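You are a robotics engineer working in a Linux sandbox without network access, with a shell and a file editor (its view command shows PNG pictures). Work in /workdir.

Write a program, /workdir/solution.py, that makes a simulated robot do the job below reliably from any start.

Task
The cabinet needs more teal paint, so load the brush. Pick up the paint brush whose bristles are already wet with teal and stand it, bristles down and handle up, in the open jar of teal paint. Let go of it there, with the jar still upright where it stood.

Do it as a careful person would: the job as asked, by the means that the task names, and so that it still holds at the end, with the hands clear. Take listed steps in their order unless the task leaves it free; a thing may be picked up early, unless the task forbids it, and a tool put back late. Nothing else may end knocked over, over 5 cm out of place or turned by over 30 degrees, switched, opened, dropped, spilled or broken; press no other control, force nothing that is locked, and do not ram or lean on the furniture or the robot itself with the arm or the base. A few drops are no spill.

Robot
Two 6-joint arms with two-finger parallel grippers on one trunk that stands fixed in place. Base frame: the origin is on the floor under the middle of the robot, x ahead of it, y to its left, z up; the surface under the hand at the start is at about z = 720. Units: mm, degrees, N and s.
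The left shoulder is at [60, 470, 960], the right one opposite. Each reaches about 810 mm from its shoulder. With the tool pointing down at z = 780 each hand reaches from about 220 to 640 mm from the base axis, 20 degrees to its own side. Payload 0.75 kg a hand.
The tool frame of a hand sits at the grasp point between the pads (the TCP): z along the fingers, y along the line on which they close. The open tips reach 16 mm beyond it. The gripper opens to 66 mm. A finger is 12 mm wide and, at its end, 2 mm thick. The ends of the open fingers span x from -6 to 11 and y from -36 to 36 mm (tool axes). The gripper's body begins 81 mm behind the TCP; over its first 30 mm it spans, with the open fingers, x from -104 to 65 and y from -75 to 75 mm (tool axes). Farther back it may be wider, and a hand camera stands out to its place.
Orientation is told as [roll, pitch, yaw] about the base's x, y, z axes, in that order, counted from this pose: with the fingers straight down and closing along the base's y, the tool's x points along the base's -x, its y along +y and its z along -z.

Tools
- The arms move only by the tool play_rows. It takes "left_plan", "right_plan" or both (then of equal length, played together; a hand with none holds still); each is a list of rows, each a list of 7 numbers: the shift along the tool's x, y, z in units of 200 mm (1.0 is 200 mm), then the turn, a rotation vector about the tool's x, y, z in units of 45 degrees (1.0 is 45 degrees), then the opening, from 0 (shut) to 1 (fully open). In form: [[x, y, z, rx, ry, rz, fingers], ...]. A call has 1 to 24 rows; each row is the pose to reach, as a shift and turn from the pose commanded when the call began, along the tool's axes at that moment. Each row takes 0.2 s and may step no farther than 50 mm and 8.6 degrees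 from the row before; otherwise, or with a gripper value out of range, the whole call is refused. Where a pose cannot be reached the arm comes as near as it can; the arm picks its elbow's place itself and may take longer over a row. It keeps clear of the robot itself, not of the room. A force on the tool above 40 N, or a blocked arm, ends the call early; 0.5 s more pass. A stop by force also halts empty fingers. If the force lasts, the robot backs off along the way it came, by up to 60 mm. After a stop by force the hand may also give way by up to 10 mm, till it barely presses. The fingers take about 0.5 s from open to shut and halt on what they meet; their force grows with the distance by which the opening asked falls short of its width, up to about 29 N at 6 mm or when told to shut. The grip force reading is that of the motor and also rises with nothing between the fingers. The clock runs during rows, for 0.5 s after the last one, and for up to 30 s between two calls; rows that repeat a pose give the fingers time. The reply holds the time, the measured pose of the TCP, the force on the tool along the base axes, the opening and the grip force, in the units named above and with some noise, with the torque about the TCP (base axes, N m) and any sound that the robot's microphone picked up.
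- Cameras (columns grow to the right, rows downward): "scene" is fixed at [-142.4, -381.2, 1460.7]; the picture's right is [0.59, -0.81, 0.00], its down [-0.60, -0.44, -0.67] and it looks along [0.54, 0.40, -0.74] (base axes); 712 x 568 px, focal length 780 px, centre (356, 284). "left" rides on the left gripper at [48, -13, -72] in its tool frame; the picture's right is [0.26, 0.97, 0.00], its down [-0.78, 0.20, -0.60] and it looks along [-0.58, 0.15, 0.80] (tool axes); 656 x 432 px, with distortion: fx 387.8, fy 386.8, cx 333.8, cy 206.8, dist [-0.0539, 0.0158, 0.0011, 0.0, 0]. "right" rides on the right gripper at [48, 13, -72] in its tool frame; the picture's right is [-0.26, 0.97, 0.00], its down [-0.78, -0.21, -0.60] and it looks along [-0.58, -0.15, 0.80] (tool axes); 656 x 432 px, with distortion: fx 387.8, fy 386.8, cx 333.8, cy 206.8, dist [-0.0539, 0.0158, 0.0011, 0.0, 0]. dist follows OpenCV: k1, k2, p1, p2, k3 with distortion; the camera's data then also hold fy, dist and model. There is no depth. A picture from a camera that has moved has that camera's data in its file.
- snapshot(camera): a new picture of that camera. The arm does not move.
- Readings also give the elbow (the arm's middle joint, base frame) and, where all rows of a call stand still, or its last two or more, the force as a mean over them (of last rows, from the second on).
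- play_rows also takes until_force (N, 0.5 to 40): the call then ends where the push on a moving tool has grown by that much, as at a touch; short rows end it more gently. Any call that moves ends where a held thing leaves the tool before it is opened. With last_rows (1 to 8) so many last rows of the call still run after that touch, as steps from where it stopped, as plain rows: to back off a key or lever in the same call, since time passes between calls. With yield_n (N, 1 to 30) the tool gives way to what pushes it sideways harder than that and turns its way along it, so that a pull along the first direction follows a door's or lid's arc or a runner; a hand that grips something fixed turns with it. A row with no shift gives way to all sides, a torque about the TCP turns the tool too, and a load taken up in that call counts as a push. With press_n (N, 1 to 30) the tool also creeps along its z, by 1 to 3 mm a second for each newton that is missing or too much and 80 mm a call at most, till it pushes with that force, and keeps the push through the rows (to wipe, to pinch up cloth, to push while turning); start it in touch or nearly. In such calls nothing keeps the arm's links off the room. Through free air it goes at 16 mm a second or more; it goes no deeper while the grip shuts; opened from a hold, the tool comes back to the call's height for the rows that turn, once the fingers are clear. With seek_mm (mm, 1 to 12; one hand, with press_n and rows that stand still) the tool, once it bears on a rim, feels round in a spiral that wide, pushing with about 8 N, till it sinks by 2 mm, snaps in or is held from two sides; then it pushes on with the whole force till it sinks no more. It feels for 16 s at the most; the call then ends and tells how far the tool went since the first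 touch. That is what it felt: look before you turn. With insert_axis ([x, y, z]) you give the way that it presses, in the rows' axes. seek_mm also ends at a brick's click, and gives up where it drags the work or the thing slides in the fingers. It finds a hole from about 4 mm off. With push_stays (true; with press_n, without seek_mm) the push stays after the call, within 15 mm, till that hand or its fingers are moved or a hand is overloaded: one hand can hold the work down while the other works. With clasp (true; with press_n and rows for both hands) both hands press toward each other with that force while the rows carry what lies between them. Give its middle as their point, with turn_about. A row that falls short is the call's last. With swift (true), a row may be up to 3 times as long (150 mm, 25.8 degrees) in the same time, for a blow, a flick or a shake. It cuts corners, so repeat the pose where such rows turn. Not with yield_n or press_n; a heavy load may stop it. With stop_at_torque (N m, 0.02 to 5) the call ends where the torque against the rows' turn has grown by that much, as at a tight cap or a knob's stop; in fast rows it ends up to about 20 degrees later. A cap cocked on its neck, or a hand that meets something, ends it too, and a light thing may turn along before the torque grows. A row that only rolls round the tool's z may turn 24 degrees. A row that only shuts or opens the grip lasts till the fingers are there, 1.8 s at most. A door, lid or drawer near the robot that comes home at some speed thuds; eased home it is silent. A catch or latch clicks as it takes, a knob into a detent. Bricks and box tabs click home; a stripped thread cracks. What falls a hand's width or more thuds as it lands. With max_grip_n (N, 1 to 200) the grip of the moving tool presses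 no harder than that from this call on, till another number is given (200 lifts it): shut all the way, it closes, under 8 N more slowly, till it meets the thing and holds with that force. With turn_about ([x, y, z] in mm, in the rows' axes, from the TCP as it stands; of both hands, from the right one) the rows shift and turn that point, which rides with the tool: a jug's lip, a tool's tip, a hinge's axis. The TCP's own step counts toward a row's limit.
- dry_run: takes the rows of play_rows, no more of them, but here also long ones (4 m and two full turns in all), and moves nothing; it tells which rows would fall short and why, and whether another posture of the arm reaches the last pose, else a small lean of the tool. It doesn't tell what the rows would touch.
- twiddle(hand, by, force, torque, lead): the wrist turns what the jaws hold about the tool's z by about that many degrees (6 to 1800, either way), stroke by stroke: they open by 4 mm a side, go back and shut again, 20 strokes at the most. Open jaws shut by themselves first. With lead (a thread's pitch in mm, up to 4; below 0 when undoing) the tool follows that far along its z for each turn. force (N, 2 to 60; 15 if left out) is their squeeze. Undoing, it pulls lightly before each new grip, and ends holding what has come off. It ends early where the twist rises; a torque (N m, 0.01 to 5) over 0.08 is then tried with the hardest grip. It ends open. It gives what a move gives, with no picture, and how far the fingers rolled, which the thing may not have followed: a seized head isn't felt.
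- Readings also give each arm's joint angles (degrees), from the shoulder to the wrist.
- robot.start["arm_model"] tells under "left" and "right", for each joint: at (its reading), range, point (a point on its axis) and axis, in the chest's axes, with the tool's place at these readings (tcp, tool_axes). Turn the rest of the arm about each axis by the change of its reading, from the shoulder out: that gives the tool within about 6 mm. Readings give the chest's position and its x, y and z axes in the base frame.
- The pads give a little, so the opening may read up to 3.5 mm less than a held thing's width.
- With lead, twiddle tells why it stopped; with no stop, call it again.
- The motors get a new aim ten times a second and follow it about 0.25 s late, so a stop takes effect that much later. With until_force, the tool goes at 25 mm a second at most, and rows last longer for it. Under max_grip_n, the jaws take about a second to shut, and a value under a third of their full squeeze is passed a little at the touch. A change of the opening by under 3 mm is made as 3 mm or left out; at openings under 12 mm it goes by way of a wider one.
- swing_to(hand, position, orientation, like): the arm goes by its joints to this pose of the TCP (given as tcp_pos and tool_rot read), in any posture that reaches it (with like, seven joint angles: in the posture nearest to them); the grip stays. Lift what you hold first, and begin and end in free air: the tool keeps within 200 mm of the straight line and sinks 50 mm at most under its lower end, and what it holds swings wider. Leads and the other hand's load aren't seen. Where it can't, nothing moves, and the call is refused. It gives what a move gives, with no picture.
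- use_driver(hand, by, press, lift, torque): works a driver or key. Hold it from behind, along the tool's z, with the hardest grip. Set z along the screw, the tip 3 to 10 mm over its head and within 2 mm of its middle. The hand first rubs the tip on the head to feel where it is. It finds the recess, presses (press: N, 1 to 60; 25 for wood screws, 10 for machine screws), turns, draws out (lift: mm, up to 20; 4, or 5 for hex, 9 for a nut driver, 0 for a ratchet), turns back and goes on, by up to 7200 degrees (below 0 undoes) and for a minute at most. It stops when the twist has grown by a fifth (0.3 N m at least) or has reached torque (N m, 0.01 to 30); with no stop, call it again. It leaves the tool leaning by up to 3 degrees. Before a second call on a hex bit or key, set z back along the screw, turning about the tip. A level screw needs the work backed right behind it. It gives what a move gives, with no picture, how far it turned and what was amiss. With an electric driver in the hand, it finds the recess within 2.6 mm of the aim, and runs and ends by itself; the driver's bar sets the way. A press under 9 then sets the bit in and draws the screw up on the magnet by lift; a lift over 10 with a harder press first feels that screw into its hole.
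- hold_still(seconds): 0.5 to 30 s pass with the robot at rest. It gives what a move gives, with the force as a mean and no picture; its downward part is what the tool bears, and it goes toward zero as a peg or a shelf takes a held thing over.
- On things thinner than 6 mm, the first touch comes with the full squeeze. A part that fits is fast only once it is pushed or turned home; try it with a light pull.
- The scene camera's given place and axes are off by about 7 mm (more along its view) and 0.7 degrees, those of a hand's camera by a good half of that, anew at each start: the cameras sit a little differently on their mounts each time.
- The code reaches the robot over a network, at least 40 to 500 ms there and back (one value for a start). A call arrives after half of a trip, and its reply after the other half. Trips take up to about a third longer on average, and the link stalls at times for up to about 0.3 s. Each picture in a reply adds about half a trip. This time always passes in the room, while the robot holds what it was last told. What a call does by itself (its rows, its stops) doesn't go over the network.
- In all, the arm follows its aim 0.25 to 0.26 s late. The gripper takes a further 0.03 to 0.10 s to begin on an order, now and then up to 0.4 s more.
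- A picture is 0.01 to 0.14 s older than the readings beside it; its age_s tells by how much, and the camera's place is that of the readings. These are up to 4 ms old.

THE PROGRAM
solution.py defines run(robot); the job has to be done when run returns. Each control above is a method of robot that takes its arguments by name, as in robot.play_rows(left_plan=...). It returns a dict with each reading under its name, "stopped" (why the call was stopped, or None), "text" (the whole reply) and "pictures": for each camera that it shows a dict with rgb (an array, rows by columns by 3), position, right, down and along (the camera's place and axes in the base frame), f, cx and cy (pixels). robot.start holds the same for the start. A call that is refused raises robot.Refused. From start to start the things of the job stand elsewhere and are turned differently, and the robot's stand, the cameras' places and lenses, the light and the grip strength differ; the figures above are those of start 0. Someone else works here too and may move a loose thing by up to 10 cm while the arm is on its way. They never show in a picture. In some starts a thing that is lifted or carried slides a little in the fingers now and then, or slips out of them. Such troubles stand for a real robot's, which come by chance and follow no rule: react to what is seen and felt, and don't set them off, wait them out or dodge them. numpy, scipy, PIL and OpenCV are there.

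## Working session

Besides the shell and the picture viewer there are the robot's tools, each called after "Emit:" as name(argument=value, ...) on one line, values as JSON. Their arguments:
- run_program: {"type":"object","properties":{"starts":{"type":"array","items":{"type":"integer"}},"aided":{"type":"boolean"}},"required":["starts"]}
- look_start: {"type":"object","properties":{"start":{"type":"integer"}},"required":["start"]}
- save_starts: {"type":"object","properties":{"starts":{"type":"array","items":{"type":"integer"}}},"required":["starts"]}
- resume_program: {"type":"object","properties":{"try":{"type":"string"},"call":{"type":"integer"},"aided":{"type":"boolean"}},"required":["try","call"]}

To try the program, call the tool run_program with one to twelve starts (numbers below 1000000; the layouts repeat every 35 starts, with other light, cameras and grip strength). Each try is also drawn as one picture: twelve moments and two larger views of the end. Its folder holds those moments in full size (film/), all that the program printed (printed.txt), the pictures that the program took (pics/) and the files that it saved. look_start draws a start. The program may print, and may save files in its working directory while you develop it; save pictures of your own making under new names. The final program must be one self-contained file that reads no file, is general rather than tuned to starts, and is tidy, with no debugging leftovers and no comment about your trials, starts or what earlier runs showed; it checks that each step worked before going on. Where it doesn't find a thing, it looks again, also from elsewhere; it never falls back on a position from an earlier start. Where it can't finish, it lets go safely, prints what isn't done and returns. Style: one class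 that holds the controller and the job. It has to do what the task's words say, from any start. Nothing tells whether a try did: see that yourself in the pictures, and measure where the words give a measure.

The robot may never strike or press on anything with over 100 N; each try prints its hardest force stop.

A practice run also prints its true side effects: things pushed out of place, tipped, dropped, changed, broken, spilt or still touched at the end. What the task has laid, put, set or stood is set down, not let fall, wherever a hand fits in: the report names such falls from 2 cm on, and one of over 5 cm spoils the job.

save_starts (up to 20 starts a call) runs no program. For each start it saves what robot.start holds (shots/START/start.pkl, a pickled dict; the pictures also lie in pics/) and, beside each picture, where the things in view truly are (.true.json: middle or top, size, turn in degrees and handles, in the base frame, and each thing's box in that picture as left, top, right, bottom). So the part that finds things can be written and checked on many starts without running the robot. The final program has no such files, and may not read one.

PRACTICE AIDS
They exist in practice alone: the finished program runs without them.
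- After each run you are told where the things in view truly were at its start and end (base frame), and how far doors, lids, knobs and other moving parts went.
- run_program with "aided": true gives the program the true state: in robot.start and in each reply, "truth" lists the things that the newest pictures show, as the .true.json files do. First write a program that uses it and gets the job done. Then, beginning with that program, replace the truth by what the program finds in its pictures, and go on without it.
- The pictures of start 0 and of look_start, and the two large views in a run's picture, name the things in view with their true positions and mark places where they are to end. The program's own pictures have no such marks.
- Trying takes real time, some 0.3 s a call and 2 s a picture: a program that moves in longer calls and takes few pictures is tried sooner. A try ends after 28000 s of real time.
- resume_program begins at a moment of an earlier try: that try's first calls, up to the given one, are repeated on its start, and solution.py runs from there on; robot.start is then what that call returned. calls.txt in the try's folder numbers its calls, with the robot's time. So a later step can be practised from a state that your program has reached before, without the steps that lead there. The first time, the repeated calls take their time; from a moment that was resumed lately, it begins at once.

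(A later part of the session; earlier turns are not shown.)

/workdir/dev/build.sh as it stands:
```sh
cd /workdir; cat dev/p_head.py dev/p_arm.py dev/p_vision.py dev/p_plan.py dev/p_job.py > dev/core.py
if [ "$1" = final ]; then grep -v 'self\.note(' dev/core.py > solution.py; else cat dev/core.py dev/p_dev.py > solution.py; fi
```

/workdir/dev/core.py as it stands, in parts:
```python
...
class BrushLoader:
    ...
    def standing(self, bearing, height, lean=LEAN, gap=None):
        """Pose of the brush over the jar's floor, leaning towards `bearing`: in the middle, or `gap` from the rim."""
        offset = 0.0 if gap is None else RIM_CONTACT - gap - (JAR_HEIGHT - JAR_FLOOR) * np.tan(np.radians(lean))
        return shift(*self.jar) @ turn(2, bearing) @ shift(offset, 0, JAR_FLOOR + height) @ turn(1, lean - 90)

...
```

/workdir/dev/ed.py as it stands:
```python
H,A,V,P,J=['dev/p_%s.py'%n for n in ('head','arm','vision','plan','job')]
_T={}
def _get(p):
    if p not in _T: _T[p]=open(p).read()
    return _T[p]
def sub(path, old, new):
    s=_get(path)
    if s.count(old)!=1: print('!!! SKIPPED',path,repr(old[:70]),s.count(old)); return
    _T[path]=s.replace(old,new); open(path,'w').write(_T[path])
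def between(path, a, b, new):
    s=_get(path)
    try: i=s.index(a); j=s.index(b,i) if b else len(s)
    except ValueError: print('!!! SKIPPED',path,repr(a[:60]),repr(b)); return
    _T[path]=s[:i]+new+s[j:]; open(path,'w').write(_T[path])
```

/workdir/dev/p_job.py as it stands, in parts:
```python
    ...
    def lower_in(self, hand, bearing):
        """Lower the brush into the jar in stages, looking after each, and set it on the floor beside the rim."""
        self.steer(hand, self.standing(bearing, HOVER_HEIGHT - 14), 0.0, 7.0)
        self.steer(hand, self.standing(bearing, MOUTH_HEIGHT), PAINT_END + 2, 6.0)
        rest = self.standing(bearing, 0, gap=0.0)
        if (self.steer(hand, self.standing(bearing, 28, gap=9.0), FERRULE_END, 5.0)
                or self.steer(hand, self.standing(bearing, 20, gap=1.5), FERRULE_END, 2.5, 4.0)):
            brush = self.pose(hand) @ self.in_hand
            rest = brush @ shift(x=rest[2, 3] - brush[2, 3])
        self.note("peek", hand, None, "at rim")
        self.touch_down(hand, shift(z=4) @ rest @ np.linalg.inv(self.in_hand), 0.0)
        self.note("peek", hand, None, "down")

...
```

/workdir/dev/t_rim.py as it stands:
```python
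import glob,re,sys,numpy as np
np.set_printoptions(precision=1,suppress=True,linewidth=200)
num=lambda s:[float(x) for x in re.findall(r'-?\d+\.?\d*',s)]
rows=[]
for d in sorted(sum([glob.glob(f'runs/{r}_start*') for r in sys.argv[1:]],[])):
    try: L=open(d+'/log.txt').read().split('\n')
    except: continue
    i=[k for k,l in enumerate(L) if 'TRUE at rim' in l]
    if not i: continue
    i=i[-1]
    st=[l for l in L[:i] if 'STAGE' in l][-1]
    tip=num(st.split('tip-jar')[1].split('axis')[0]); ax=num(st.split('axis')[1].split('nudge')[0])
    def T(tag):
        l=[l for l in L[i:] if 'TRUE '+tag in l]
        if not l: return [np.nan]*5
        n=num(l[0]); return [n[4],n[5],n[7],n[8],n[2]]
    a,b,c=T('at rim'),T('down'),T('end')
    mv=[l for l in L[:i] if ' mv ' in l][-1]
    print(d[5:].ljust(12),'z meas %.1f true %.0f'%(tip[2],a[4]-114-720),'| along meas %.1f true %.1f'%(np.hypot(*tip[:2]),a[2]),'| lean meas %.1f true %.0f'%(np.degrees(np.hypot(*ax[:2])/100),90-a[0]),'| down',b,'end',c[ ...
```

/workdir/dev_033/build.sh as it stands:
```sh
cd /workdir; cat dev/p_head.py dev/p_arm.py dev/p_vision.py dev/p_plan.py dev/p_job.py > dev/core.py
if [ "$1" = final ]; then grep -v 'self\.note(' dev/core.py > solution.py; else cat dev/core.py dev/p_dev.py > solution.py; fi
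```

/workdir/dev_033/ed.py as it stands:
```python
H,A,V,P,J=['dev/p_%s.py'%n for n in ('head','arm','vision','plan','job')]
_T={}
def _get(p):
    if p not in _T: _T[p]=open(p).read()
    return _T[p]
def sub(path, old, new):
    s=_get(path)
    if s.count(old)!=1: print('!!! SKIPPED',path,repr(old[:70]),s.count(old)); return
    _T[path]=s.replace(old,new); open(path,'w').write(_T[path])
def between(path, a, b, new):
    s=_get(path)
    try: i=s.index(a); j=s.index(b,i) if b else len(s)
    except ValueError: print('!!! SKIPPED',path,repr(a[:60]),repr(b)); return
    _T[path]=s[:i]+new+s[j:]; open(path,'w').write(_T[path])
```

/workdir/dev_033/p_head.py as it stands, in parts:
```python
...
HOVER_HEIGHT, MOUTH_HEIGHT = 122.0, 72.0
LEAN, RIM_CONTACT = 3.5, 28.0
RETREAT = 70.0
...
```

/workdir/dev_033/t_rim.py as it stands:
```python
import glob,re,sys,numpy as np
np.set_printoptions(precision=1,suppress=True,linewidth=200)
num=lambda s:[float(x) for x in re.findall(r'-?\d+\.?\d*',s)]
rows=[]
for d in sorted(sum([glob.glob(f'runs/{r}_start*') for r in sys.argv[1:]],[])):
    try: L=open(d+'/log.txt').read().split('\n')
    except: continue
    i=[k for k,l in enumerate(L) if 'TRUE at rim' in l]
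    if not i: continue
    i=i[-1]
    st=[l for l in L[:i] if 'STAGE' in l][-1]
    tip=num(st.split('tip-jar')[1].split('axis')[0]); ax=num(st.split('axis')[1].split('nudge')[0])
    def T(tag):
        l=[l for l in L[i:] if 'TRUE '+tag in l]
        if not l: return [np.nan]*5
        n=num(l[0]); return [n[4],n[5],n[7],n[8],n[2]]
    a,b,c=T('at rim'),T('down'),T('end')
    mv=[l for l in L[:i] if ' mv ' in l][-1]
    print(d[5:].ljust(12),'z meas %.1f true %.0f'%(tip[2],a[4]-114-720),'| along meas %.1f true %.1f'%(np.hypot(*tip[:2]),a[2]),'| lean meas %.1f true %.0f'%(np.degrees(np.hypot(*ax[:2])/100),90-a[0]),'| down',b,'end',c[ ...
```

Emit:
run_program(starts=[14,16,18,20,23,29,30,32,10,8], aided=true)

```text
start 14: the program ran to its end; ended at 160 s after 107 calls; force stops 0; side effects: none; picture: runs/034_start14/film.png
truly, at the start (base frame, mm): wet paint brush middle [445.0, 93.0, 727.0], turned 165.0 degrees; teal paint jar middle [414.0, -48.0, 764.0], turned -93.0 degrees; teal paint jar lid middle [500.0, -175.0, 727.0], turned -90.0 degrees; used stir stick middle [465.0, 330.0, 722.0], turned -85.0 degrees
truly, at the end (base frame, mm): wet paint brush middle [451.0, -48.0, 817.0], turned 179.0 degrees; teal paint jar middle [415.0, -48.0, 764.0], turned -93.0 degrees; used stir stick middle [465.0, 330.0, 722.0], turned -85.0 degrees; sanding block middle [575.0, 360.0, 735.0], turned -75.0 degrees
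truly, parts that move: mirror door turns from 0 (shut) to 120 (open) degrees: 0 at the start, 0 to 0 on the way, 0 at the end
Setback: the brush is not under the hand.
Moving the brush to where it can be taken by its neck.
Done: the brush stands in the jar.

start 16: the program ran to its end; ended at 82 s after 66 calls; force stops 0; side effects: none; picture: runs/034_start16/film.png
truly, at the start (base frame, mm): wet paint brush middle [366.0, 200.0, 727.0], turned 155.0 degrees; teal paint jar middle [238.0, -124.0, 764.0], turned 117.0 degrees; teal paint jar lid middle [391.0, -75.0, 727.0], turned -90.0 degrees; used stir stick middle [356.0, 430.0, 722.0], turned -85.0 degrees; narrow paint brush middle [558.0, 232.0, 725.0], turned -94.0 degrees; black rag middle [470.0, -357.0, 734.0], its own corners [[495.0, -351.0, 721.0], [501.0, -296.0, 721.0], [393.0, -324.0, 721.0], [474.0, -455.0, 721.0]], 42% lying open; sanding block middle [466.0, 460.0, 735.0], turned -75.0 degrees; wide paint brush middle [627.0, 232.0, 728.0], turned -82.0 degrees; water mister trigger middle [690.0, 469.0, 900.0], turned to -0.0 degrees (shut 0.0, open 20.0)
truly, at the end (base frame, mm): wet paint brush middle [218.0, -157.0, 822.0], turned 58.0 degrees; teal paint jar middle [238.0, -124.0, 764.0], turned 117.0 degrees; used stir stick middle [356.0, 430.0, 722.0], turned -85.0 degrees; sanding block middle [466.0, 460.0, 735.0], turned -75.0 degrees; coral paint jar middle [459.0, -539.0, 754.0], turned -50.0 degrees; black rag middle [470.0, -357.0, 734.0], its own corners [[495.0, -351.0, 721.0], [501.0, -296.0, 721.0], [393.0, -324.0, 721.0], [474.0, -455.0, 721.0]], 42% lying open; pink rag middle [556.0, -398.0, 734.0], its own corners [[552.0, -423.0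, 721.0], [498.0, -435.0, 721.0], [516.0, -324.0, 721.0], [654.0, -393.0, 721.0]], 42% lying open
truly, parts that move: water mister trigger turns from 0 (shut) to 20 (open) degrees: -0 at the start, -0 to -0 on the way, -0 at the end; mirror door turns from 0 (shut) to 120 (open) degrees: 0 at the start, 0 to 0 on the way, 0 at the end
Done: the brush stands in the jar.

start 18: the program ran to its end; ended at 111 s after 78 calls; force stops 0; side effects: none; picture: runs/034_start18/film.png
truly, at the start (base frame, mm): wet paint brush middle [383.0, 0.0, 727.0], turned 122.0 degrees; teal paint jar middle [572.0, 12.0, 764.0], turned -147.0 degrees; teal paint jar lid middle [625.0, -118.0, 727.0], turned -90.0 degrees
truly, at the end (base frame, mm): wet paint brush middle [603.0, 18.0, 837.0], turned -166.0 degrees; teal paint jar middle [573.0, 12.0, 764.0], turned -146.0 degrees
Setback: the brush is not under the hand.
Done: the brush stands in the jar.

start 20: the program ran to its end; ended at 125 s after 78 calls; force stops 0; side effects: none; picture: runs/034_start20/film.png
truly, at the start (base frame, mm): wet paint brush middle [371.0, 46.0, 727.0], turned 59.0 degrees; teal paint jar middle [258.0, -237.0, 764.0], turned -14.0 degrees; used stir stick middle [440.0, 268.0, 722.0], turned -85.0 degrees; black rag middle [470.0, -407.0, 734.0], its own corners [[495.0, -401.0, 721.0], [501.0, -346.0, 721.0], [393.0, -374.0, 721.0], [474.0, -505.0, 721.0]], 42% lying open; teal paint jar lid middle [475.0, -237.0, 727.0], turned -90.0 degrees; narrow paint brush middle [642.0, 70.0, 725.0], turned -94.0 degrees; mirror door middle [779.0, -348.0, 971.0], turned to 0.0 degrees (shut 0.0, open 120.0); pink rag middle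 [555.0, -448.0, 734.0], its own corners [[552.0, -474.0, 721.0], [498.0, -485.0, 721.0], [516.0, -374.0, 721.0], [654.0, -443.0, 721.0]], 42% lying open; coral paint jar middle [459.0, -589.0, 754.0], turned -50.0 degrees; sanding block middle [550.0, 298.0, 735.0], turned -75.0 degrees
truly, at the end (base frame, mm): wet paint brush middle [229.0, -211.0, 822.0], turned -43.0 degrees; teal paint jar middle [258.0, -237.0, 764.0], turned -14.0 degrees; black rag middle [470.0, -407.0, 734.0], its own corners [[495.0, -401.0, 721.0], [501.0, -346.0, 721.0], [393.0, -374.0, 721.0], [474.0, -505.0, 721.0]], 42% lying open; coral paint jar middle [459.0, -589.0, 754.0], turned -50.0 degrees; pink rag middle [555.0, -448.0, 734.0], its own corners [[552.0, -474.0, 721.0], [498.0, -485.0, 721.0], [516.0, -374.0, 721.0], [654.0, -443.0, 721.0]], 42% lying open; teal paint jar lid middle [475.0, -237.0, 727.0], turned -90.0 degrees
truly, parts that move: mirror door turns from 0 (shut) to 120 (open) degrees: 0 at the start, 0 to 0 on the way, 0 at the end
Setback: the brush is not under the hand.
Done: the brush stands in the jar.

start 23: the program ran to its end; ended at 98 s after 65 calls; force stops 0; side effects: none; picture: runs/034_start23/film.png
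truly, at the start (base frame, mm): wet paint brush middle [362.0, -40.0, 727.0], turned -170.0 degrees; teal paint jar middle [364.0, -237.0, 764.0], turned -25.0 degrees; black rag middle [520.0, -407.0, 734.0], its own corners [[545.0, -401.0, 721.0], [551.0, -346.0, 721.0], [443.0, -374.0, 721.0], [524.0, -505.0, 721.0]], 42% lying open; teal paint jar lid middle [525.0, -186.0, 727.0], turned -90.0 degrees; pink rag middle [605.0, -448.0, 734.0], its own corners [[602.0, -474.0, 721.0], [548.0, -485.0, 721.0], [566.0, -374.0, 721.0], [704.0, -443.0, 721.0]], 42% lying open; coral paint jar middle [509.0, -589.0, 754.0], turned -50.0 degrees; mirror door middle [829.0, -348.0, 971.0], turned to 0.0 degrees (shut 0.0, open 120.0); used stir stick middle [490.0, 319.0, 722.0], turned -85.0 degrees; white paint tray middle [631.0, -557.0, 730.0], turned -81.0 degrees; narrow paint brush middle [692.0, 121.0, 725.0], turned -94.0 degrees
truly, at the end (base frame, mm): wet paint brush middle [402.0, -252.0, 823.0], turned 156.0 degrees; teal paint jar middle [365.0, -236.0, 764.0], turned -25.0 degrees; black rag middle [520.0, -407.0, 734.0], its own corners [[545.0, -401.0, 721.0], [551.0, -346.0, 721.0], [443.0, -374.0, 721.0], [524.0, -505.0, 721.0]], 42% lying open; coral paint jar middle [509.0, -589.0, 754.0], turned -50.0 degrees
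truly, parts that move: mirror door turns from 0 (shut) to 120 (open) degrees: 0 at the start, 0 to 0 on the way, 0 at the end
Done: the brush stands in the jar.

start 29: the program ran to its end; ended at 95 s after 81 calls; force stops 0; side effects: none; picture: runs/034_start29/film.png
truly, at the start (base frame, mm): wet paint brush middle [310.0, 10.0, 727.0], turned -83.0 degrees; teal paint jar middle [343.0, -214.0, 764.0], turned -158.0 degrees; teal paint jar lid middle [525.0, -217.0, 727.0], turned -90.0 degrees; black rag middle [520.0, -407.0, 734.0], its own corners [[545.0, -401.0, 721.0], [551.0, -346.0, 721.0], [443.0, -374.0, 721.0], [524.0, -505.0, 721.0]], 42% lying open; pink rag middle [605.0, -448.0, 734.0], its own corners [[602.0, -474.0, 721.0], [548.0, -485.0, 721.0], [566.0, -374.0, 721.0], [704.0, -443.0, 721.0]], 42% lying open; used stir stick middle [490.0, 288.0, 722.0], turned -85.0 degrees; coral paint jar middle [509.0, -589.0, 754.0], turned -50.0 degrees; mirror door middle [829.0, -348.0, 971.0], turned to 0.0 degrees (shut 0.0, open 120.0); narrow paint brush middle [692.0, 90.0, 725.0], turned -94.0 degrees
truly, at the end (base frame, mm): wet paint brush middle [355.0, -253.0, 823.0], turned 108.0 degrees; teal paint jar middle [343.0, -215.0, 764.0], turned -158.0 degrees; black rag middle [520.0, -407.0, 734.0], its own corners [[545.0, -401.0, 721.0], [551.0, -346.0, 721.0], [443.0, -374.0, 721.0], [524.0, -505.0, 721.0]], 42% lying open; used stir stick middle [490.0, 288.0, 722.0], turned -85.0 degrees; coral paint jar middle [509.0, -589.0, 754.0], turned -50.0 degrees
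truly, parts that move: mirror door turns from 0 (shut) to 120 (open) degrees: 0 at the start, 0 to 0 on the way, 0 at the end
Done: the brush stands in the jar.

start 30: the program ran to its end; ended at 79 s after 63 calls; force stops 0; side effects: none; picture: runs/034_start30/film.png
truly, at the start (base frame, mm): wet paint brush middle [462.0, 235.0, 727.0], turned 168.0 degrees; teal paint jar middle [366.0, -25.0, 764.0], turned 171.0 degrees; teal paint jar lid middle [532.0, -125.0, 727.0], turned -90.0 degrees
truly, at the end (base frame, mm): wet paint brush middle [396.0, -23.0, 838.0], turned 179.0 degrees; teal paint jar middle [368.0, -25.0, 764.0], turned 173.0 degrees; black rag middle [470.0, -407.0, 734.0], its own corners [[495.0, -401.0, 721.0], [501.0, -346.0, 721.0], [393.0, -374.0, 721.0], [474.0, -505.0, 721.0]], 42% lying open; coral paint jar middle [459.0, -589.0, 754.0], turned -50.0 degrees; used stir stick middle [497.0, 380.0, 722.0], turned -85.0 degrees; pink rag middle [556.0, -448.0, 734.0], its own corners [[552.0, -473.0, 721.0], [498.0, -485.0, 721.0], [516.0, -374.0, 721.0], [654.0, -443.0, 721.0]], 42% lying open
truly, parts that move: water mister trigger turns from 0 (shut) to 20 (open) degrees: -0 at the start, -0 to -0 on the way, -0 at the end; mirror door turns from 0 (shut) to 120 (open) degrees: 0 at the start, 0 to 0 on the way, 0 at the end
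Done: the brush stands in the jar.

start 32: the program ran to its end; ended at 92 s after 66 calls; force stops 0; side effects: none; picture: runs/034_start32/film.png
truly, at the start (base frame, mm): wet paint brush middle [311.0, 222.0, 727.0], turned 136.0 degrees; teal paint jar middle [386.0, 31.0, 764.0], turned -35.0 degrees; narrow paint brush middle [434.0, 474.0, 725.0], turned -49.0 degrees; wide paint brush middle [483.0, 522.0, 728.0], turned -37.0 degrees; teal paint jar lid middle [533.0, 139.0, 727.0], turned -45.0 degrees; mirror door middle [832.0, 269.0, 971.0], turned to 0.0 degrees (shut 0.0, open 120.0); sanding block middle [208.0, 570.0, 735.0], turned -30.0 degrees; used stir stick middle [151.0, 471.0, 722.0], turned -40.0 degrees; black rag middle [655.0, 9.0, 734.0], its own corners [[669.0, 31.0, 721.0], [634.0, 75.0, 721.0], [578.0, -22.0, 721.0], [728.0, -57.0, 721.0]], 42% lying open
truly, at the end (base frame, mm): wet paint brush middle [412.0, 27.0, 838.0], turned 160.0 degrees; teal paint jar middle [387.0, 31.0, 764.0], turned -35.0 degrees; narrow paint brush middle [434.0, 474.0, 725.0], turned -49.0 degrees; sanding block middle [208.0, 570.0, 735.0], turned -30.0 degrees; used stir stick middle [151.0, 471.0, 722.0], turned -40.0 degrees; wide paint brush middle [483.0, 522.0, 728.0], turned -37.0 degrees
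truly, parts that move: mirror door turns from 0 (shut) to 120 (open) degrees: 0 at the start, 0 to 0 on the way, 0 at the end
Done: the brush stands in the jar.

start 10: the program ran to its end; ended at 90 s after 65 calls; force stops 0; side effects: none; picture: runs/034_start10/film.png
truly, at the start (base frame, mm): wet paint brush middle [301.0, 206.0, 727.0], turned -64.0 degrees; teal paint jar middle [250.0, -83.0, 764.0], turned -79.0 degrees; teal paint jar lid middle [389.0, -75.0, 727.0], turned -90.0 degrees; narrow paint brush middle [556.0, 232.0, 725.0], turned -94.0 degrees; used stir stick middle [354.0, 430.0, 722.0], turned -85.0 degrees; sanding block middle [464.0, 460.0, 735.0], turned -75.0 degrees; black rag middle [520.0, -357.0, 734.0], its own corners [[545.0, -351.0, 721.0], [551.0, -296.0, 721.0], [443.0, -324.0, 721.0], [524.0, -455.0, 721.0]], 42% lying open
truly, at the end (base frame, mm): wet paint brush middle [236.0, -115.0, 820.0], turned 66.0 degrees; teal paint jar middle [252.0, -81.0, 764.0], turned -79.0 degrees; used stir stick middle [354.0, 430.0, 722.0], turned -85.0 degrees; sanding block middle [464.0, 460.0, 735.0], turned -75.0 degrees; coral paint jar middle [509.0, -539.0, 754.0], turned -50.0 degrees; black rag middle [520.0, -357.0, 734.0], its own corners [[545.0, -351.0, 721.0], [551.0, -296.0, 721.0], [443.0, -324.0, 721.0], [524.0, -455.0, 721.0]], 42% lying open
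truly, parts that move: mirror door turns from 0 (shut) to 120 (open) degrees: 0 at the start, 0 to 0 on the way, 0 at the end
Done: the brush stands in the jar.

start 8: the program ran to its end; ended at 86 s after 62 calls; force stops 0; side effects: none; picture: runs/034_start8/film.png
truly, at the start (base frame, mm): wet paint brush middle [396.0, 117.0, 727.0], turned 50.0 degrees; teal paint jar middle [345.0, -63.0, 764.0], turned 66.0 degrees; teal paint jar lid middle [475.0, -66.0, 727.0], turned -90.0 degrees; used stir stick middle [440.0, 439.0, 722.0], turned -85.0 degrees; water mister trigger middle [690.0, 419.0, 900.0], turned to -0.0 degrees (shut 0.0, open 20.0); narrow paint brush middle [642.0, 241.0, 725.0], turned -94.0 degrees; sanding block middle [550.0, 469.0, 735.0], turned -75.0 degrees
truly, at the end (base frame, mm): wet paint brush middle [327.0, -99.0, 822.0], turned 64.0 degrees; teal paint jar middle [345.0, -64.0, 764.0], turned 65.0 degrees; black rag middle [470.0, -407.0, 734.0], its own corners [[495.0, -401.0, 721.0], [501.0, -346.0, 721.0], [393.0, -374.0, 721.0], [474.0, -505.0, 721.0]], 42% lying open; used stir stick middle [440.0, 439.0, 722.0], turned -85.0 degrees; coral paint jar middle [459.0, -589.0, 754.0], turned -50.0 degrees; pink rag middle [555.0, -448.0, 734.0], its own corners [[552.0, -474.0, 721.0], [498.0, -485.0, 721.0], [516.0, -374.0, 721.0], [654.0, -443.0, 721.0]], 42% lying open; sanding block middle [550.0, 469.0, 735.0], turned -75.0 degrees
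truly, parts that move: water mister trigger turns from 0 (shut) to 20 (open) degrees: -0 at the start, -0 to -0 on the way, -0 at the end
Done: the brush stands in the jar.
```

```bash
cd /workdir; python3 dev/t_rim.py 034; for d in runs/034_start*; do echo $d; grep "TRUE \(at rim\|down\|released\|end\)" $d/log.txt | cut -c1-140; done
```

```text
034_start10  z meas 21.3 true 22 | along meas 21.7 true 21.9 | lean meas 3.3 true 4 | down [84.0, 728.0, 18.1, 1.6, 842.0] end 52.0
034_start14  z meas 22.5 true 22 | along meas 21.7 true 19.2 | lean meas 3.6 true 5 | down [83.0, 724.0, 15.2, 5.3, 838.0] end 53.0
034_start16  z meas 23.1 true 22 | along meas 20.1 true 20.4 | lean meas 3.3 true 4 | down [84.0, 724.0, 18.7, 6.9, 838.0] end 51.0
034_start18  z meas 22.3 true 22 | along meas 19.6 true 19.3 | lean meas 4.1 true 4 | down [86.0, 724.0, 20.5, -5.0, 838.0] end 83.0
034_start20  z meas 23.7 true 27 | along meas 21.8 true 18.9 | lean meas 3.3 true 5 | down [86.0, 729.0, 22.0, 5.1, 843.0] end 51.0
034_start23  z meas 23.8 true 23 | along meas 21.8 true 22.0 | lean meas 3.8 true 3 | down [86.0, 724.0, 21.6, -1.5, 838.0] end 50.0
034_start29  z meas 22.6 true 23 | along meas 19.8 true 21.5 | lean meas 3.8 true 3 | down [85.0, 724.0, 18.6, -2.9, 838.0] end 51.0
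034_start30  z meas 23.8 true 22 | along meas 22.1 true 24.0 | lean meas 3.5 true 3 | down [87.0, 724.0, 21.9, 3.0, 838.0] end 87.0
034_start32  z meas 20.9 true 19 | along meas 21.5 true 15.6 | lean meas 3.1 true 1 | down [89.0, 724.0, 14.7, 19.6, 838.0] end 89.0
034_start8   z meas 22.5 true 25 | along meas 21.8 true 20.7 | lean meas 3.3 true 4 | down [85.0, 724.0, 18.9, 4.5, 839.0] end 51.0
runs/034_start10
    TRUE at rim [235.0, -109.0, 856.0] yaw 55.0 tilt 86 z [742.0, 970.0] tip along 21.9 across 2.6 jar [250.0, -83.0, 764.0]
    TRUE down [235.0, -109.0, 842.0] yaw 57.0 tilt 84 z [728.0, 956.0] tip along 18.1 across 1.6 jar [250.0, -83.0, 764.0]
    TRUE released [236.0, -115.0, 820.0] yaw 66.0 tilt 52 z [726.0, 914.0] tip along -32.6 across -0.8 jar [252.0, -81.0, 764.0]
    TRUE end [236.0, -115.0, 820.0] yaw 66.0 tilt 52 z [726.0, 914.0] tip along -32.6 across -0.8 jar [252.0, -81.0, 764.0]
runs/034_start14
    TRUE at rim [443.0, -55.0, 856.0] yaw 154.0 tilt 85 z [741.0, 970.0] tip along 19.2 across 6.4 jar [414.0, -48.0, 764.0]
    TRUE down [444.0, -54.0, 838.0] yaw 158.0 tilt 83 z [724.0, 952.0] tip along 15.2 across 5.3 jar [415.0, -48.0, 764.0]
    TRUE released [451.0, -48.0, 817.0] yaw 179.0 tilt 53 z [722.0, 912.0] tip along -32.6 across 0.6 jar [415.0, -48.0, 764.0]
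    TRUE end [451.0, -48.0, 817.0] yaw 179.0 tilt 53 z [722.0, 912.0] tip along -32.6 across 0.6 jar [415.0, -48.0, 764.0]
runs/034_start16
    TRUE at rim [220.0, -147.0, 856.0] yaw 38.0 tilt 86 z [742.0, 971.0] tip along 20.4 across 7.0 jar [238.0, -124.0, 764.0]
    TRUE down [219.0, -149.0, 838.0] yaw 40.0 tilt 84 z [724.0, 953.0] tip along 18.7 across 6.9 jar [238.0, -124.0, 764.0]
    TRUE released [218.0, -157.0, 822.0] yaw 58.0 tilt 51 z [729.0, 915.0] tip along -33.2 across 0.5 jar [238.0, -124.0, 764.0]
    TRUE end [218.0, -157.0, 822.0] yaw 58.0 tilt 51 z [729.0, 915.0] tip along -33.2 across 0.5 jar [238.0, -124.0, 764.0]
runs/034_start18
    TRUE at rim [599.0, 19.0, 856.0] yaw -153.0 tilt 86 z [742.0, 971.0] tip along 19.3 across -6.0 jar [572.0, 12.0, 764.0]
    TRUE down [600.0, 19.0, 838.0] yaw -156.0 tilt 86 z [724.0, 953.0] tip along 20.5 across -5.0 jar [572.0, 12.0, 764.0]
    TRUE released [603.0, 18.0, 837.0] yaw -166.0 tilt 83 z [724.0, 951.0] tip along 16.7 across -1.4 jar [573.0, 12.0, 764.0]
    TRUE end [603.0, 18.0, 837.0] yaw -166.0 tilt 83 z [724.0, 951.0] tip along 16.7 across -1.4 jar [573.0, 12.0, 764.0]
runs/034_start20
    TRUE at rim [237.0, -217.0, 861.0] yaw -49.0 tilt 85 z [746.0, 975.0] tip along 18.9 across 2.7 jar [258.0, -237.0, 764.0]
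    TRUE down [237.0, -215.0, 843.0] yaw -56.0 tilt 86 z [729.0, 958.0] tip along 22.0 across 5.1 jar [258.0, -237.0, 764.0]
    TRUE released [229.0, -211.0, 822.0] yaw -43.0 tilt 51 z [729.0, 915.0] tip along -32.8 across 0.8 jar [258.0, -237.0, 764.0]
    TRUE end [229.0, -211.0, 822.0] yaw -43.0 tilt 51 z [729.0, 915.0] tip along -32.8 across 0.8 jar [258.0, -237.0, 764.0]
runs/034_start23
    TRUE at rim [389.0, -250.0, 857.0] yaw 146.0 tilt 87 z [743.0, 971.0] tip along 22.0 across 3.2 jar [364.0, -237.0, 764.0]
    TRUE down [391.0, -249.0, 838.0] yaw 159.0 tilt 86 z [724.0, 953.0] tip along 21.6 across -1.5 jar [364.0, -237.0, 764.0]
    TRUE released [402.0, -252.0, 823.0] yaw 156.0 tilt 50 z [731.0, 915.0] tip along -33.0 across 0.4 jar [365.0, -236.0, 764.0]
    TRUE end [402.0, -252.0, 823.0] yaw 156.0 tilt 50 z [731.0, 915.0] tip along -33.0 across 0.4 jar [365.0, -236.0, 764.0]
runs/034_start29
    TRUE at rim [358.0, -237.0, 857.0] yaw 123.0 tilt 87 z [743.0, 971.0] tip along 21.5 across 0.1 jar [343.0, -214.0, 764.0]
    TRUE down [357.0, -239.0, 838.0] yaw 125.0 tilt 85 z [724.0, 952.0] tip along 18.6 across -2.9 jar [343.0, -214.0, 764.0]
    TRUE released [355.0, -253.0, 823.0] yaw 108.0 tilt 51 z [731.0, 916.0] tip along -31.9 across -0.3 jar [343.0, -215.0, 764.0]
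    TRUE end [355.0, -253.0, 823.0] yaw 108.0 tilt 51 z [731.0, 916.0] tip along -31.9 across -0.3 jar [343.0, -215.0, 764.0]
runs/034_start30
    TRUE at rim [396.0, -25.0, 856.0] yaw -176.0 tilt 87 z [742.0, 970.0] tip along 24.0 across -2.1 jar [366.0, -25.0, 764.0]
    TRUE down [396.0, -23.0, 838.0] yaw 178.0 tilt 87 z [724.0, 952.0] tip along 21.9 across 3.0 jar [368.0, -25.0, 764.0]
    TRUE released [396.0, -23.0, 838.0] yaw 179.0 tilt 87 z [724.0, 952.0] tip along 22.0 across 2.5 jar [368.0, -25.0, 764.0]
    TRUE end [396.0, -23.0, 838.0] yaw 179.0 tilt 87 z [724.0, 952.0] tip along 22.0 across 2.5 jar [368.0, -25.0, 764.0]
runs/034_start32
    TRUE at rim [412.0, 24.0, 853.0] yaw 117.0 tilt 89 z [738.0, 967.0] tip along 15.6 across 19.1 jar [387.0, 31.0, 764.0]
    TRUE down [412.0, 25.0, 838.0] yaw 117.0 tilt 89 z [724.0, 953.0] tip along 14.7 across 19.6 jar [387.0, 31.0, 764.0]
    TRUE released [412.0, 27.0, 838.0] yaw 160.0 tilt 89 z [724.0, 952.0] tip along 22.9 across 4.8 jar [387.0, 31.0, 764.0]
    TRUE end [412.0, 27.0, 838.0] yaw 160.0 tilt 89 z [724.0, 952.0] tip along 22.9 across 4.8 jar [387.0, 31.0, 764.0]
runs/034_start8
    TRUE at rim [329.0, -88.0, 859.0] yaw 42.0 tilt 86 z [744.0, 974.0] tip along 20.7 across 7.9 jar [345.0, -63.0, 764.0]
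    TRUE down [327.0, -87.0, 839.0] yaw 43.0 tilt 85 z [724.0, 953.0] tip along 18.9 across 4.5 jar [345.0, -64.0, 764.0]
    TRUE released [327.0, -99.0, 822.0] yaw 64.0 tilt 51 z [729.0, 915.0] tip along -32.4 across -0.8 jar [345.0, -64.0, 764.0]
    TRUE end [327.0, -99.0, 822.0] yaw 64.0 tilt 51 z [729.0, 915.0] tip along -32.4 across -0.8 jar [345.0, -64.0, 764.0]
```

```bash
cd /workdir; sed -i 's/^LEAN, RIM_CONTACT = 3.5, 28.0/LEAN, RIM_CONTACT = 2.5, 26.5/' dev/p_head.py; cat > dev/tmp.py <<'EOF'
exec(open('dev/ed.py').read())
sub(J,'''self.standing(bearing, 28, gap=9.0)''','''self.standing(bearing, 28, gap=8.0)''')
sub(J,'''self.standing(bearing, 20, gap=1.5)''','''self.standing(bearing, 20, gap=0.0)''')
EOF
python3 dev/tmp.py; sh dev/build.sh; python3 -c "import solution"
```

```text
(no output)
```

Emit:
run_program(starts=[14,16,18,20,23,29,0,3,10,8,4,11], aided=true)

```text
start 14: the program ran to its end; ended at 95 s after 61 calls; force stops 0; side effects: none; picture: runs/035_start14/film.png
truly, at the start (base frame, mm): wet paint brush middle [445.0, 93.0, 727.0], turned 165.0 degrees; teal paint jar middle [414.0, -48.0, 764.0], turned -93.0 degrees; teal paint jar lid middle [500.0, -175.0, 727.0], turned -90.0 degrees; used stir stick middle [465.0, 330.0, 722.0], turned -85.0 degrees
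truly, at the end (base frame, mm): wet paint brush middle [444.0, -49.0, 838.0], turned 180.0 degrees; teal paint jar middle [414.0, -48.0, 764.0], turned -93.0 degrees; used stir stick middle [465.0, 330.0, 722.0], turned -85.0 degrees; sanding block middle [575.0, 360.0, 735.0], turned -75.0 degrees
truly, parts that move: mirror door turns from 0 (shut) to 120 (open) degrees: 0 at the start, 0 to 0 on the way, 0 at the end
Done: the brush stands in the jar.

start 16: the program ran to its end; ended at 79 s after 62 calls; force stops 0; side effects: none; picture: runs/035_start16/film.png
truly, at the start (base frame, mm): wet paint brush middle [366.0, 200.0, 727.0], turned 155.0 degrees; teal paint jar middle [238.0, -124.0, 764.0], turned 117.0 degrees; teal paint jar lid middle [391.0, -75.0, 727.0], turned -90.0 degrees; used stir stick middle [356.0, 430.0, 722.0], turned -85.0 degrees; narrow paint brush middle [558.0, 232.0, 725.0], turned -94.0 degrees; black rag middle [470.0, -357.0, 734.0], its own corners [[495.0, -351.0, 721.0], [501.0, -296.0, 721.0], [393.0, -324.0, 721.0], [474.0, -455.0, 721.0]], 42% lying open; sanding block middle [466.0, 460.0, 735.0], turned -75.0 degrees; wide paint brush middle [627.0, 232.0, 728.0], turned -82.0 degrees; water mister trigger middle [690.0, 469.0, 900.0], turned to -0.0 degrees (shut 0.0, open 20.0)
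truly, at the end (base frame, mm): wet paint brush middle [217.0, -157.0, 822.0], turned 57.0 degrees; teal paint jar middle [238.0, -124.0, 764.0], turned 117.0 degrees; used stir stick middle [356.0, 430.0, 722.0], turned -85.0 degrees; sanding block middle [466.0, 460.0, 735.0], turned -75.0 degrees; coral paint jar middle [459.0, -539.0, 754.0], turned -50.0 degrees; black rag middle [470.0, -357.0, 734.0], its own corners [[495.0, -351.0, 721.0], [501.0, -296.0, 721.0], [393.0, -324.0, 721.0], [474.0, -455.0, 721.0]], 42% lying open; pink rag middle [556.0, -398.0, 734.0], its own corners [[552.0, -423.0, 721.0], [498.0, -435.0, 721.0], [516.0, -324.0, 721.0], [654.0, -393.0, 721.0]], 42% lying open
truly, parts that move: water mister trigger turns from 0 (shut) to 20 (open) degrees: -0 at the start, -0 to -0 on the way, -0 at the end; mirror door turns from 0 (shut) to 120 (open) degrees: 0 at the start, 0 to 0 on the way, 0 at the end
Done: the brush stands in the jar.

start 18: the program ran to its end; ended at 105 s after 72 calls; force stops 0; side effects: none; picture: runs/035_start18/film.png
truly, at the start (base frame, mm): wet paint brush middle [383.0, 0.0, 727.0], turned 122.0 degrees; teal paint jar middle [572.0, 12.0, 764.0], turned -147.0 degrees; teal paint jar lid middle [625.0, -118.0, 727.0], turned -90.0 degrees
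truly, at the end (base frame, mm): wet paint brush middle [607.0, -8.0, 823.0], turned 149.0 degrees; teal paint jar middle [573.0, 12.0, 764.0], turned -146.0 degrees
Setback: the brush is not under the hand.
Done: the brush stands in the jar.

start 20: the program ran to its end; ended at 106 s after 70 calls; force stops 0; side effects: none; picture: runs/035_start20/film.png
truly, at the start (base frame, mm): wet paint brush middle [371.0, 46.0, 727.0], turned 59.0 degrees; teal paint jar middle [258.0, -237.0, 764.0], turned -14.0 degrees; used stir stick middle [440.0, 268.0, 722.0], turned -85.0 degrees; black rag middle [470.0, -407.0, 734.0], its own corners [[495.0, -401.0, 721.0], [501.0, -346.0, 721.0], [393.0, -374.0, 721.0], [474.0, -505.0, 721.0]], 42% lying open; teal paint jar lid middle [475.0, -237.0, 727.0], turned -90.0 degrees; narrow paint brush middle [642.0, 70.0, 725.0], turned -94.0 degrees; mirror door middle [779.0, -348.0, 971.0], turned to 0.0 degrees (shut 0.0, open 120.0); pink rag middle [555.0, -448.0, 734.0], its own corners [[552.0, -474.0, 721.0], [498.0, -485.0, 721.0], [516.0, -374.0, 721.0], [654.0, -443.0, 721.0]], 42% lying open; coral paint jar middle [459.0, -589.0, 754.0], turned -50.0 degrees; sanding block middle [550.0, 298.0, 735.0], turned -75.0 degrees
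truly, at the end (base frame, mm): wet paint brush middle [229.0, -211.0, 822.0], turned -42.0 degrees; teal paint jar middle [258.0, -237.0, 764.0], turned -14.0 degrees; black rag middle [470.0, -407.0, 734.0], its own corners [[495.0, -401.0, 721.0], [501.0, -346.0, 721.0], [393.0, -374.0, 721.0], [474.0, -505.0, 721.0]], 42% lying open; coral paint jar middle [459.0, -589.0, 754.0], turned -50.0 degrees; pink rag middle [555.0, -448.0, 734.0], its own corners [[552.0, -474.0, 721.0], [498.0, -485.0, 721.0], [516.0, -374.0, 721.0], [654.0, -443.0, 721.0]], 42% lying open; teal paint jar lid middle [475.0, -237.0, 727.0], turned -90.0 degrees
truly, parts that move: mirror door turns from 0 (shut) to 120 (open) degrees: 0 at the start, 0 to 0 on the way, 0 at the end; water mister trigger turns from 0 (shut) to 20 (open) degrees: -0 at the start, -0 to -0 on the way, -0 at the end
Done: the brush stands in the jar.

start 23: the program ran to its end; ended at 214 s after 130 calls; force stops 0; side effects: none; picture: runs/035_start23/film.png
truly, at the start (base frame, mm): wet paint brush middle [362.0, -40.0, 727.0], turned -170.0 degrees; teal paint jar middle [364.0, -237.0, 764.0], turned -25.0 degrees; black rag middle [520.0, -407.0, 734.0], its own corners [[545.0, -401.0, 721.0], [551.0, -346.0, 721.0], [443.0, -374.0, 721.0], [524.0, -505.0, 721.0]], 42% lying open; teal paint jar lid middle [525.0, -186.0, 727.0], turned -90.0 degrees; pink rag middle [605.0, -448.0, 734.0], its own corners [[602.0, -474.0, 721.0], [548.0, -485.0, 721.0], [566.0, -374.0, 721.0], [704.0, -443.0, 721.0]], 42% lying open; coral paint jar middle [509.0, -589.0, 754.0], turned -50.0 degrees; mirror door middle [829.0, -348.0, 971.0], turned to 0.0 degrees (shut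 0.0, open 120.0); used stir stick middle [490.0, 319.0, 722.0], turned -85.0 degrees; white paint tray middle [631.0, -557.0, 730.0], turned -81.0 degrees; narrow paint brush middle [692.0, 121.0, 725.0], turned -94.0 degrees
truly, at the end (base frame, mm): wet paint brush middle [359.0, -196.0, 822.0], turned -83.0 degrees; teal paint jar middle [364.0, -235.0, 764.0], turned -24.0 degrees; black rag middle [520.0, -407.0, 734.0], its own corners [[545.0, -401.0, 721.0], [551.0, -346.0, 721.0], [443.0, -374.0, 721.0], [524.0, -505.0, 721.0]], 42% lying open; coral paint jar middle [509.0, -589.0, 754.0], turned -50.0 degrees
truly, parts that move: mirror door turns from 0 (shut) to 120 (open) degrees: 0 at the start, 0 to 0 on the way, 0 at the end
Setback: the brush slipped out of the fingers.
Setback: the brush is not under the hand.
Setback: the brush slipped out of the fingers.
Done: the brush stands in the jar.

start 29: the program ran to its end; ended at 148 s after 114 calls; force stops 0; side effects: none; picture: runs/035_start29/film.png
truly, at the start (base frame, mm): wet paint brush middle [310.0, 10.0, 727.0], turned -83.0 degrees; teal paint jar middle [343.0, -214.0, 764.0], turned -158.0 degrees; teal paint jar lid middle [525.0, -217.0, 727.0], turned -90.0 degrees; black rag middle [520.0, -407.0, 734.0], its own corners [[545.0, -401.0, 721.0], [551.0, -346.0, 721.0], [443.0, -374.0, 721.0], [524.0, -505.0, 721.0]], 42% lying open; pink rag middle [605.0, -448.0, 734.0], its own corners [[602.0, -474.0, 721.0], [548.0, -485.0, 721.0], [566.0, -374.0, 721.0], [704.0, -443.0, 721.0]], 42% lying open; used stir stick middle [490.0, 288.0, 722.0], turned -85.0 degrees; coral paint jar middle [509.0, -589.0, 754.0], turned -50.0 degrees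; mirror door middle [829.0, -348.0, 971.0], turned to 0.0 degrees (shut 0.0, open 120.0); narrow paint brush middle [692.0, 90.0, 725.0], turned -94.0 degrees
truly, at the end (base frame, mm): wet paint brush middle [357.0, -243.0, 838.0], turned 115.0 degrees; teal paint jar middle [343.0, -215.0, 764.0], turned -158.0 degrees; black rag middle [520.0, -407.0, 734.0], its own corners [[545.0, -401.0, 721.0], [551.0, -346.0, 721.0], [443.0, -374.0, 721.0], [524.0, -505.0, 721.0]], 42% lying open; coral paint jar middle [509.0, -589.0, 754.0], turned -50.0 degrees; used stir stick middle [490.0, 288.0, 722.0], turned -85.0 degrees
truly, parts that move: mirror door turns from 0 (shut) to 120 (open) degrees: 0 at the start, 0 to 0 on the way, 0 at the end
Setback: the brush slipped out of the fingers.
Setback: the brush slipped out of the fingers.
Done: the brush stands in the jar.

start 0: the program ran to its end; ended at 123 s after 87 calls; force stops 0; side effects: none; picture: runs/035_start0/film.png
truly, at the start (base frame, mm): wet paint brush middle [369.0, -6.0, 727.0], turned 30.0 degrees; teal paint jar middle [306.0, -229.0, 764.0], turned 160.0 degrees; used stir stick middle [440.0, 193.0, 722.0], turned -85.0 degrees; teal paint jar lid middle [475.0, -312.0, 727.0], turned -90.0 degrees; sanding block middle [550.0, 223.0, 735.0], turned -75.0 degrees; narrow paint brush middle [642.0, -5.0, 725.0], turned -94.0 degrees; black rag middle [470.0, -457.0, 734.0], its own corners [[495.0, -451.0, 721.0], [501.0, -396.0, 721.0], [393.0, -424.0, 721.0], [474.0, -555.0, 721.0]], 42% lying open; wide paint brush middle [711.0, -5.0, 728.0], turned -82.0 degrees
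truly, at the end (base frame, mm): wet paint brush middle [294.0, -201.0, 838.0], turned -66.0 degrees; teal paint jar middle [306.0, -229.0, 764.0], turned 160.0 degrees; black rag middle [470.0, -457.0, 734.0], its own corners [[495.0, -451.0, 721.0], [501.0, -396.0, 721.0], [393.0, -424.0, 721.0], [474.0, -555.0, 721.0]], 42% lying open; teal paint jar lid middle [475.0, -312.0, 727.0], turned -90.0 degrees; coral paint jar middle [459.0, -639.0, 754.0], turned -50.0 degrees; pink rag middle [555.0, -498.0, 734.0], its own corners [[552.0, -524.0, 721.0], [498.0, -535.0, 721.0], [516.0, -424.0, 721.0], [654.0, -493.0, 721.0]], 42% lying open
Setback: the brush slipped out of the fingers.
Done: the brush stands in the jar.

start 3: the program ran to its end; ended at 98 s after 80 calls; force stops 0; side effects: none; picture: runs/035_start3/film.png
truly, at the start (base frame, mm): wet paint brush middle [405.0, 142.0, 727.0], turned -50.0 degrees; teal paint jar middle [271.0, -41.0, 764.0], turned -125.0 degrees; teal paint jar lid middle [481.0, -125.0, 727.0], turned -90.0 degrees; used stir stick middle [446.0, 380.0, 722.0], turned -85.0 degrees; sanding block middle [556.0, 410.0, 735.0], turned -75.0 degrees; narrow paint brush middle [648.0, 182.0, 725.0], turned -94.0 degrees
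truly, at the end (base frame, mm): wet paint brush middle [260.0, -72.0, 838.0], turned 69.0 degrees; teal paint jar middle [271.0, -43.0, 764.0], turned -124.0 degrees; used stir stick middle [446.0, 380.0, 722.0], turned -85.0 degrees; black rag middle [520.0, -407.0, 734.0], its own corners [[545.0, -401.0, 721.0], [551.0, -346.0, 721.0], [443.0, -374.0, 721.0], [524.0, -505.0, 721.0]], 42% lying open; coral paint jar middle [509.0, -589.0, 754.0], turned -50.0 degrees; sanding block middle [556.0, 410.0, 735.0], turned -75.0 degrees
truly, parts that move: water mister trigger turns from 0 (shut) to 20 (open) degrees: -0 at the start, -0 to -0 on the way, -0 at the end; mirror door turns from 0 (shut) to 120 (open) degrees: 0 at the start, 0 to 0 on the way, 0 at the end
Setback: the brush has been moved under the hand.
Done: the brush stands in the jar.

start 10: the program ran to its end; ended at 92 s after 67 calls; force stops 0; side effects: none; picture: runs/035_start10/film.png
truly, at the start (base frame, mm): wet paint brush middle [301.0, 206.0, 727.0], turned -64.0 degrees; teal paint jar middle [250.0, -83.0, 764.0], turned -79.0 degrees; teal paint jar lid middle [389.0, -75.0, 727.0], turned -90.0 degrees; narrow paint brush middle [556.0, 232.0, 725.0], turned -94.0 degrees; used stir stick middle [354.0, 430.0, 722.0], turned -85.0 degrees; sanding block middle [464.0, 460.0, 735.0], turned -75.0 degrees; black rag middle [520.0, -357.0, 734.0], its own corners [[545.0, -351.0, 721.0], [551.0, -296.0, 721.0], [443.0, -324.0, 721.0], [524.0, -455.0, 721.0]], 42% lying open
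truly, at the end (base frame, mm): wet paint brush middle [236.0, -120.0, 822.0], turned 70.0 degrees; teal paint jar middle [250.0, -83.0, 764.0], turned -79.0 degrees; used stir stick middle [354.0, 430.0, 722.0], turned -85.0 degrees; sanding block middle [464.0, 460.0, 735.0], turned -75.0 degrees; coral paint jar middle [509.0, -539.0, 754.0], turned -50.0 degrees; black rag middle [520.0, -357.0, 734.0], its own corners [[545.0, -351.0, 721.0], [551.0, -296.0, 721.0], [443.0, -324.0, 721.0], [524.0, -455.0, 721.0]], 42% lying open
Done: the brush stands in the jar.

start 8: the program ran to its end; ended at 113 s after 77 calls; force stops 0; side effects: none; picture: runs/035_start8/film.png
truly, at the start (base frame, mm): wet paint brush middle [396.0, 117.0, 727.0], turned 50.0 degrees; teal paint jar middle [345.0, -63.0, 764.0], turned 66.0 degrees; teal paint jar lid middle [475.0, -66.0, 727.0], turned -90.0 degrees; used stir stick middle [440.0, 439.0, 722.0], turned -85.0 degrees; water mister trigger middle [690.0, 419.0, 900.0], turned to -0.0 degrees (shut 0.0, open 20.0); narrow paint brush middle [642.0, 241.0, 725.0], turned -94.0 degrees; sanding block middle [550.0, 469.0, 735.0], turned -75.0 degrees
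truly, at the end (base frame, mm): wet paint brush middle [339.0, -92.0, 838.0], turned 77.0 degrees; teal paint jar middle [345.0, -63.0, 764.0], turned 66.0 degrees; black rag middle [470.0, -407.0, 734.0], its own corners [[495.0, -401.0, 721.0], [501.0, -346.0, 721.0], [393.0, -374.0, 721.0], [474.0, -505.0, 721.0]], 42% lying open; used stir stick middle [440.0, 439.0, 722.0], turned -85.0 degrees; coral paint jar middle [459.0, -589.0, 754.0], turned -50.0 degrees; pink rag middle [555.0, -448.0, 734.0], its own corners [[552.0, -474.0, 721.0], [498.0, -485.0, 721.0], [516.0, -374.0, 721.0], [654.0, -443.0, 721.0]], 42% lying open
truly, parts that move: water mister trigger turns from 0 (shut) to 20 (open) degrees: -0 at the start, -0 to -0 on the way, -0 at the end
Setback: the brush is not under the hand.
Done: the brush stands in the jar.

start 4: the program ran to its end; ended at 87 s after 65 calls; force stops 0; side effects: none; picture: runs/035_start4/film.png
truly, at the start (base frame, mm): wet paint brush middle [365.0, 156.0, 727.0], turned -57.0 degrees; teal paint jar middle [392.0, -134.0, 764.0], turned -9.0 degrees; teal paint jar lid middle [538.0, -75.0, 727.0], turned -90.0 degrees
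truly, at the end (base frame, mm): wet paint brush middle [418.0, -153.0, 838.0], turned 143.0 degrees; teal paint jar middle [392.0, -134.0, 764.0], turned -9.0 degrees; used stir stick middle [503.0, 430.0, 722.0], turned -85.0 degrees
truly, parts that move: mirror door turns from 0 (shut) to 120 (open) degrees: 0 at the start, 0 to 0 on the way, 0 at the end
Done: the brush stands in the jar.

start 11: the program ran to its end; ended at 89 s after 70 calls; force stops 0; side effects: none; picture: runs/035_start11/film.png
truly, at the start (base frame, mm): wet paint brush middle [426.0, -104.0, 727.0], turned -165.0 degrees; teal paint jar middle [358.0, -286.0, 764.0], turned 23.0 degrees; water mister trigger middle [740.0, 369.0, 900.0], turned to -0.0 degrees (shut 0.0, open 20.0); teal paint jar lid middle [525.0, -284.0, 727.0], turned -90.0 degrees; used stir stick middle [490.0, 221.0, 722.0], turned -85.0 degrees; water mister middle [740.0, 400.0, 832.0], turned 90.0 degrees; black rag middle [520.0, -457.0, 734.0], its own corners [[545.0, -451.0, 721.0], [551.0, -396.0, 721.0], [443.0, -424.0, 721.0], [524.0, -555.0, 721.0]], 42% lying open; sanding block middle [600.0, 251.0, 735.0], turned -75.0 degrees
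truly, at the end (base frame, mm): wet paint brush middle [362.0, -250.0, 817.0], turned -96.0 degrees; teal paint jar middle [358.0, -286.0, 764.0], turned 23.0 degrees; black rag middle [520.0, -457.0, 734.0], its own corners [[545.0, -451.0, 721.0], [551.0, -396.0, 721.0], [443.0, -424.0, 721.0], [524.0, -555.0, 721.0]], 42% lying open; teal paint jar lid middle [525.0, -284.0, 727.0], turned -90.0 degrees; coral paint jar middle [509.0, -639.0, 754.0], turned -50.0 degrees
truly, parts that move: water mister trigger turns from 0 (shut) to 20 (open) degrees: -0 at the start, -0 to -0 on the way, -0 at the end
Done: the brush stands in the jar.
```

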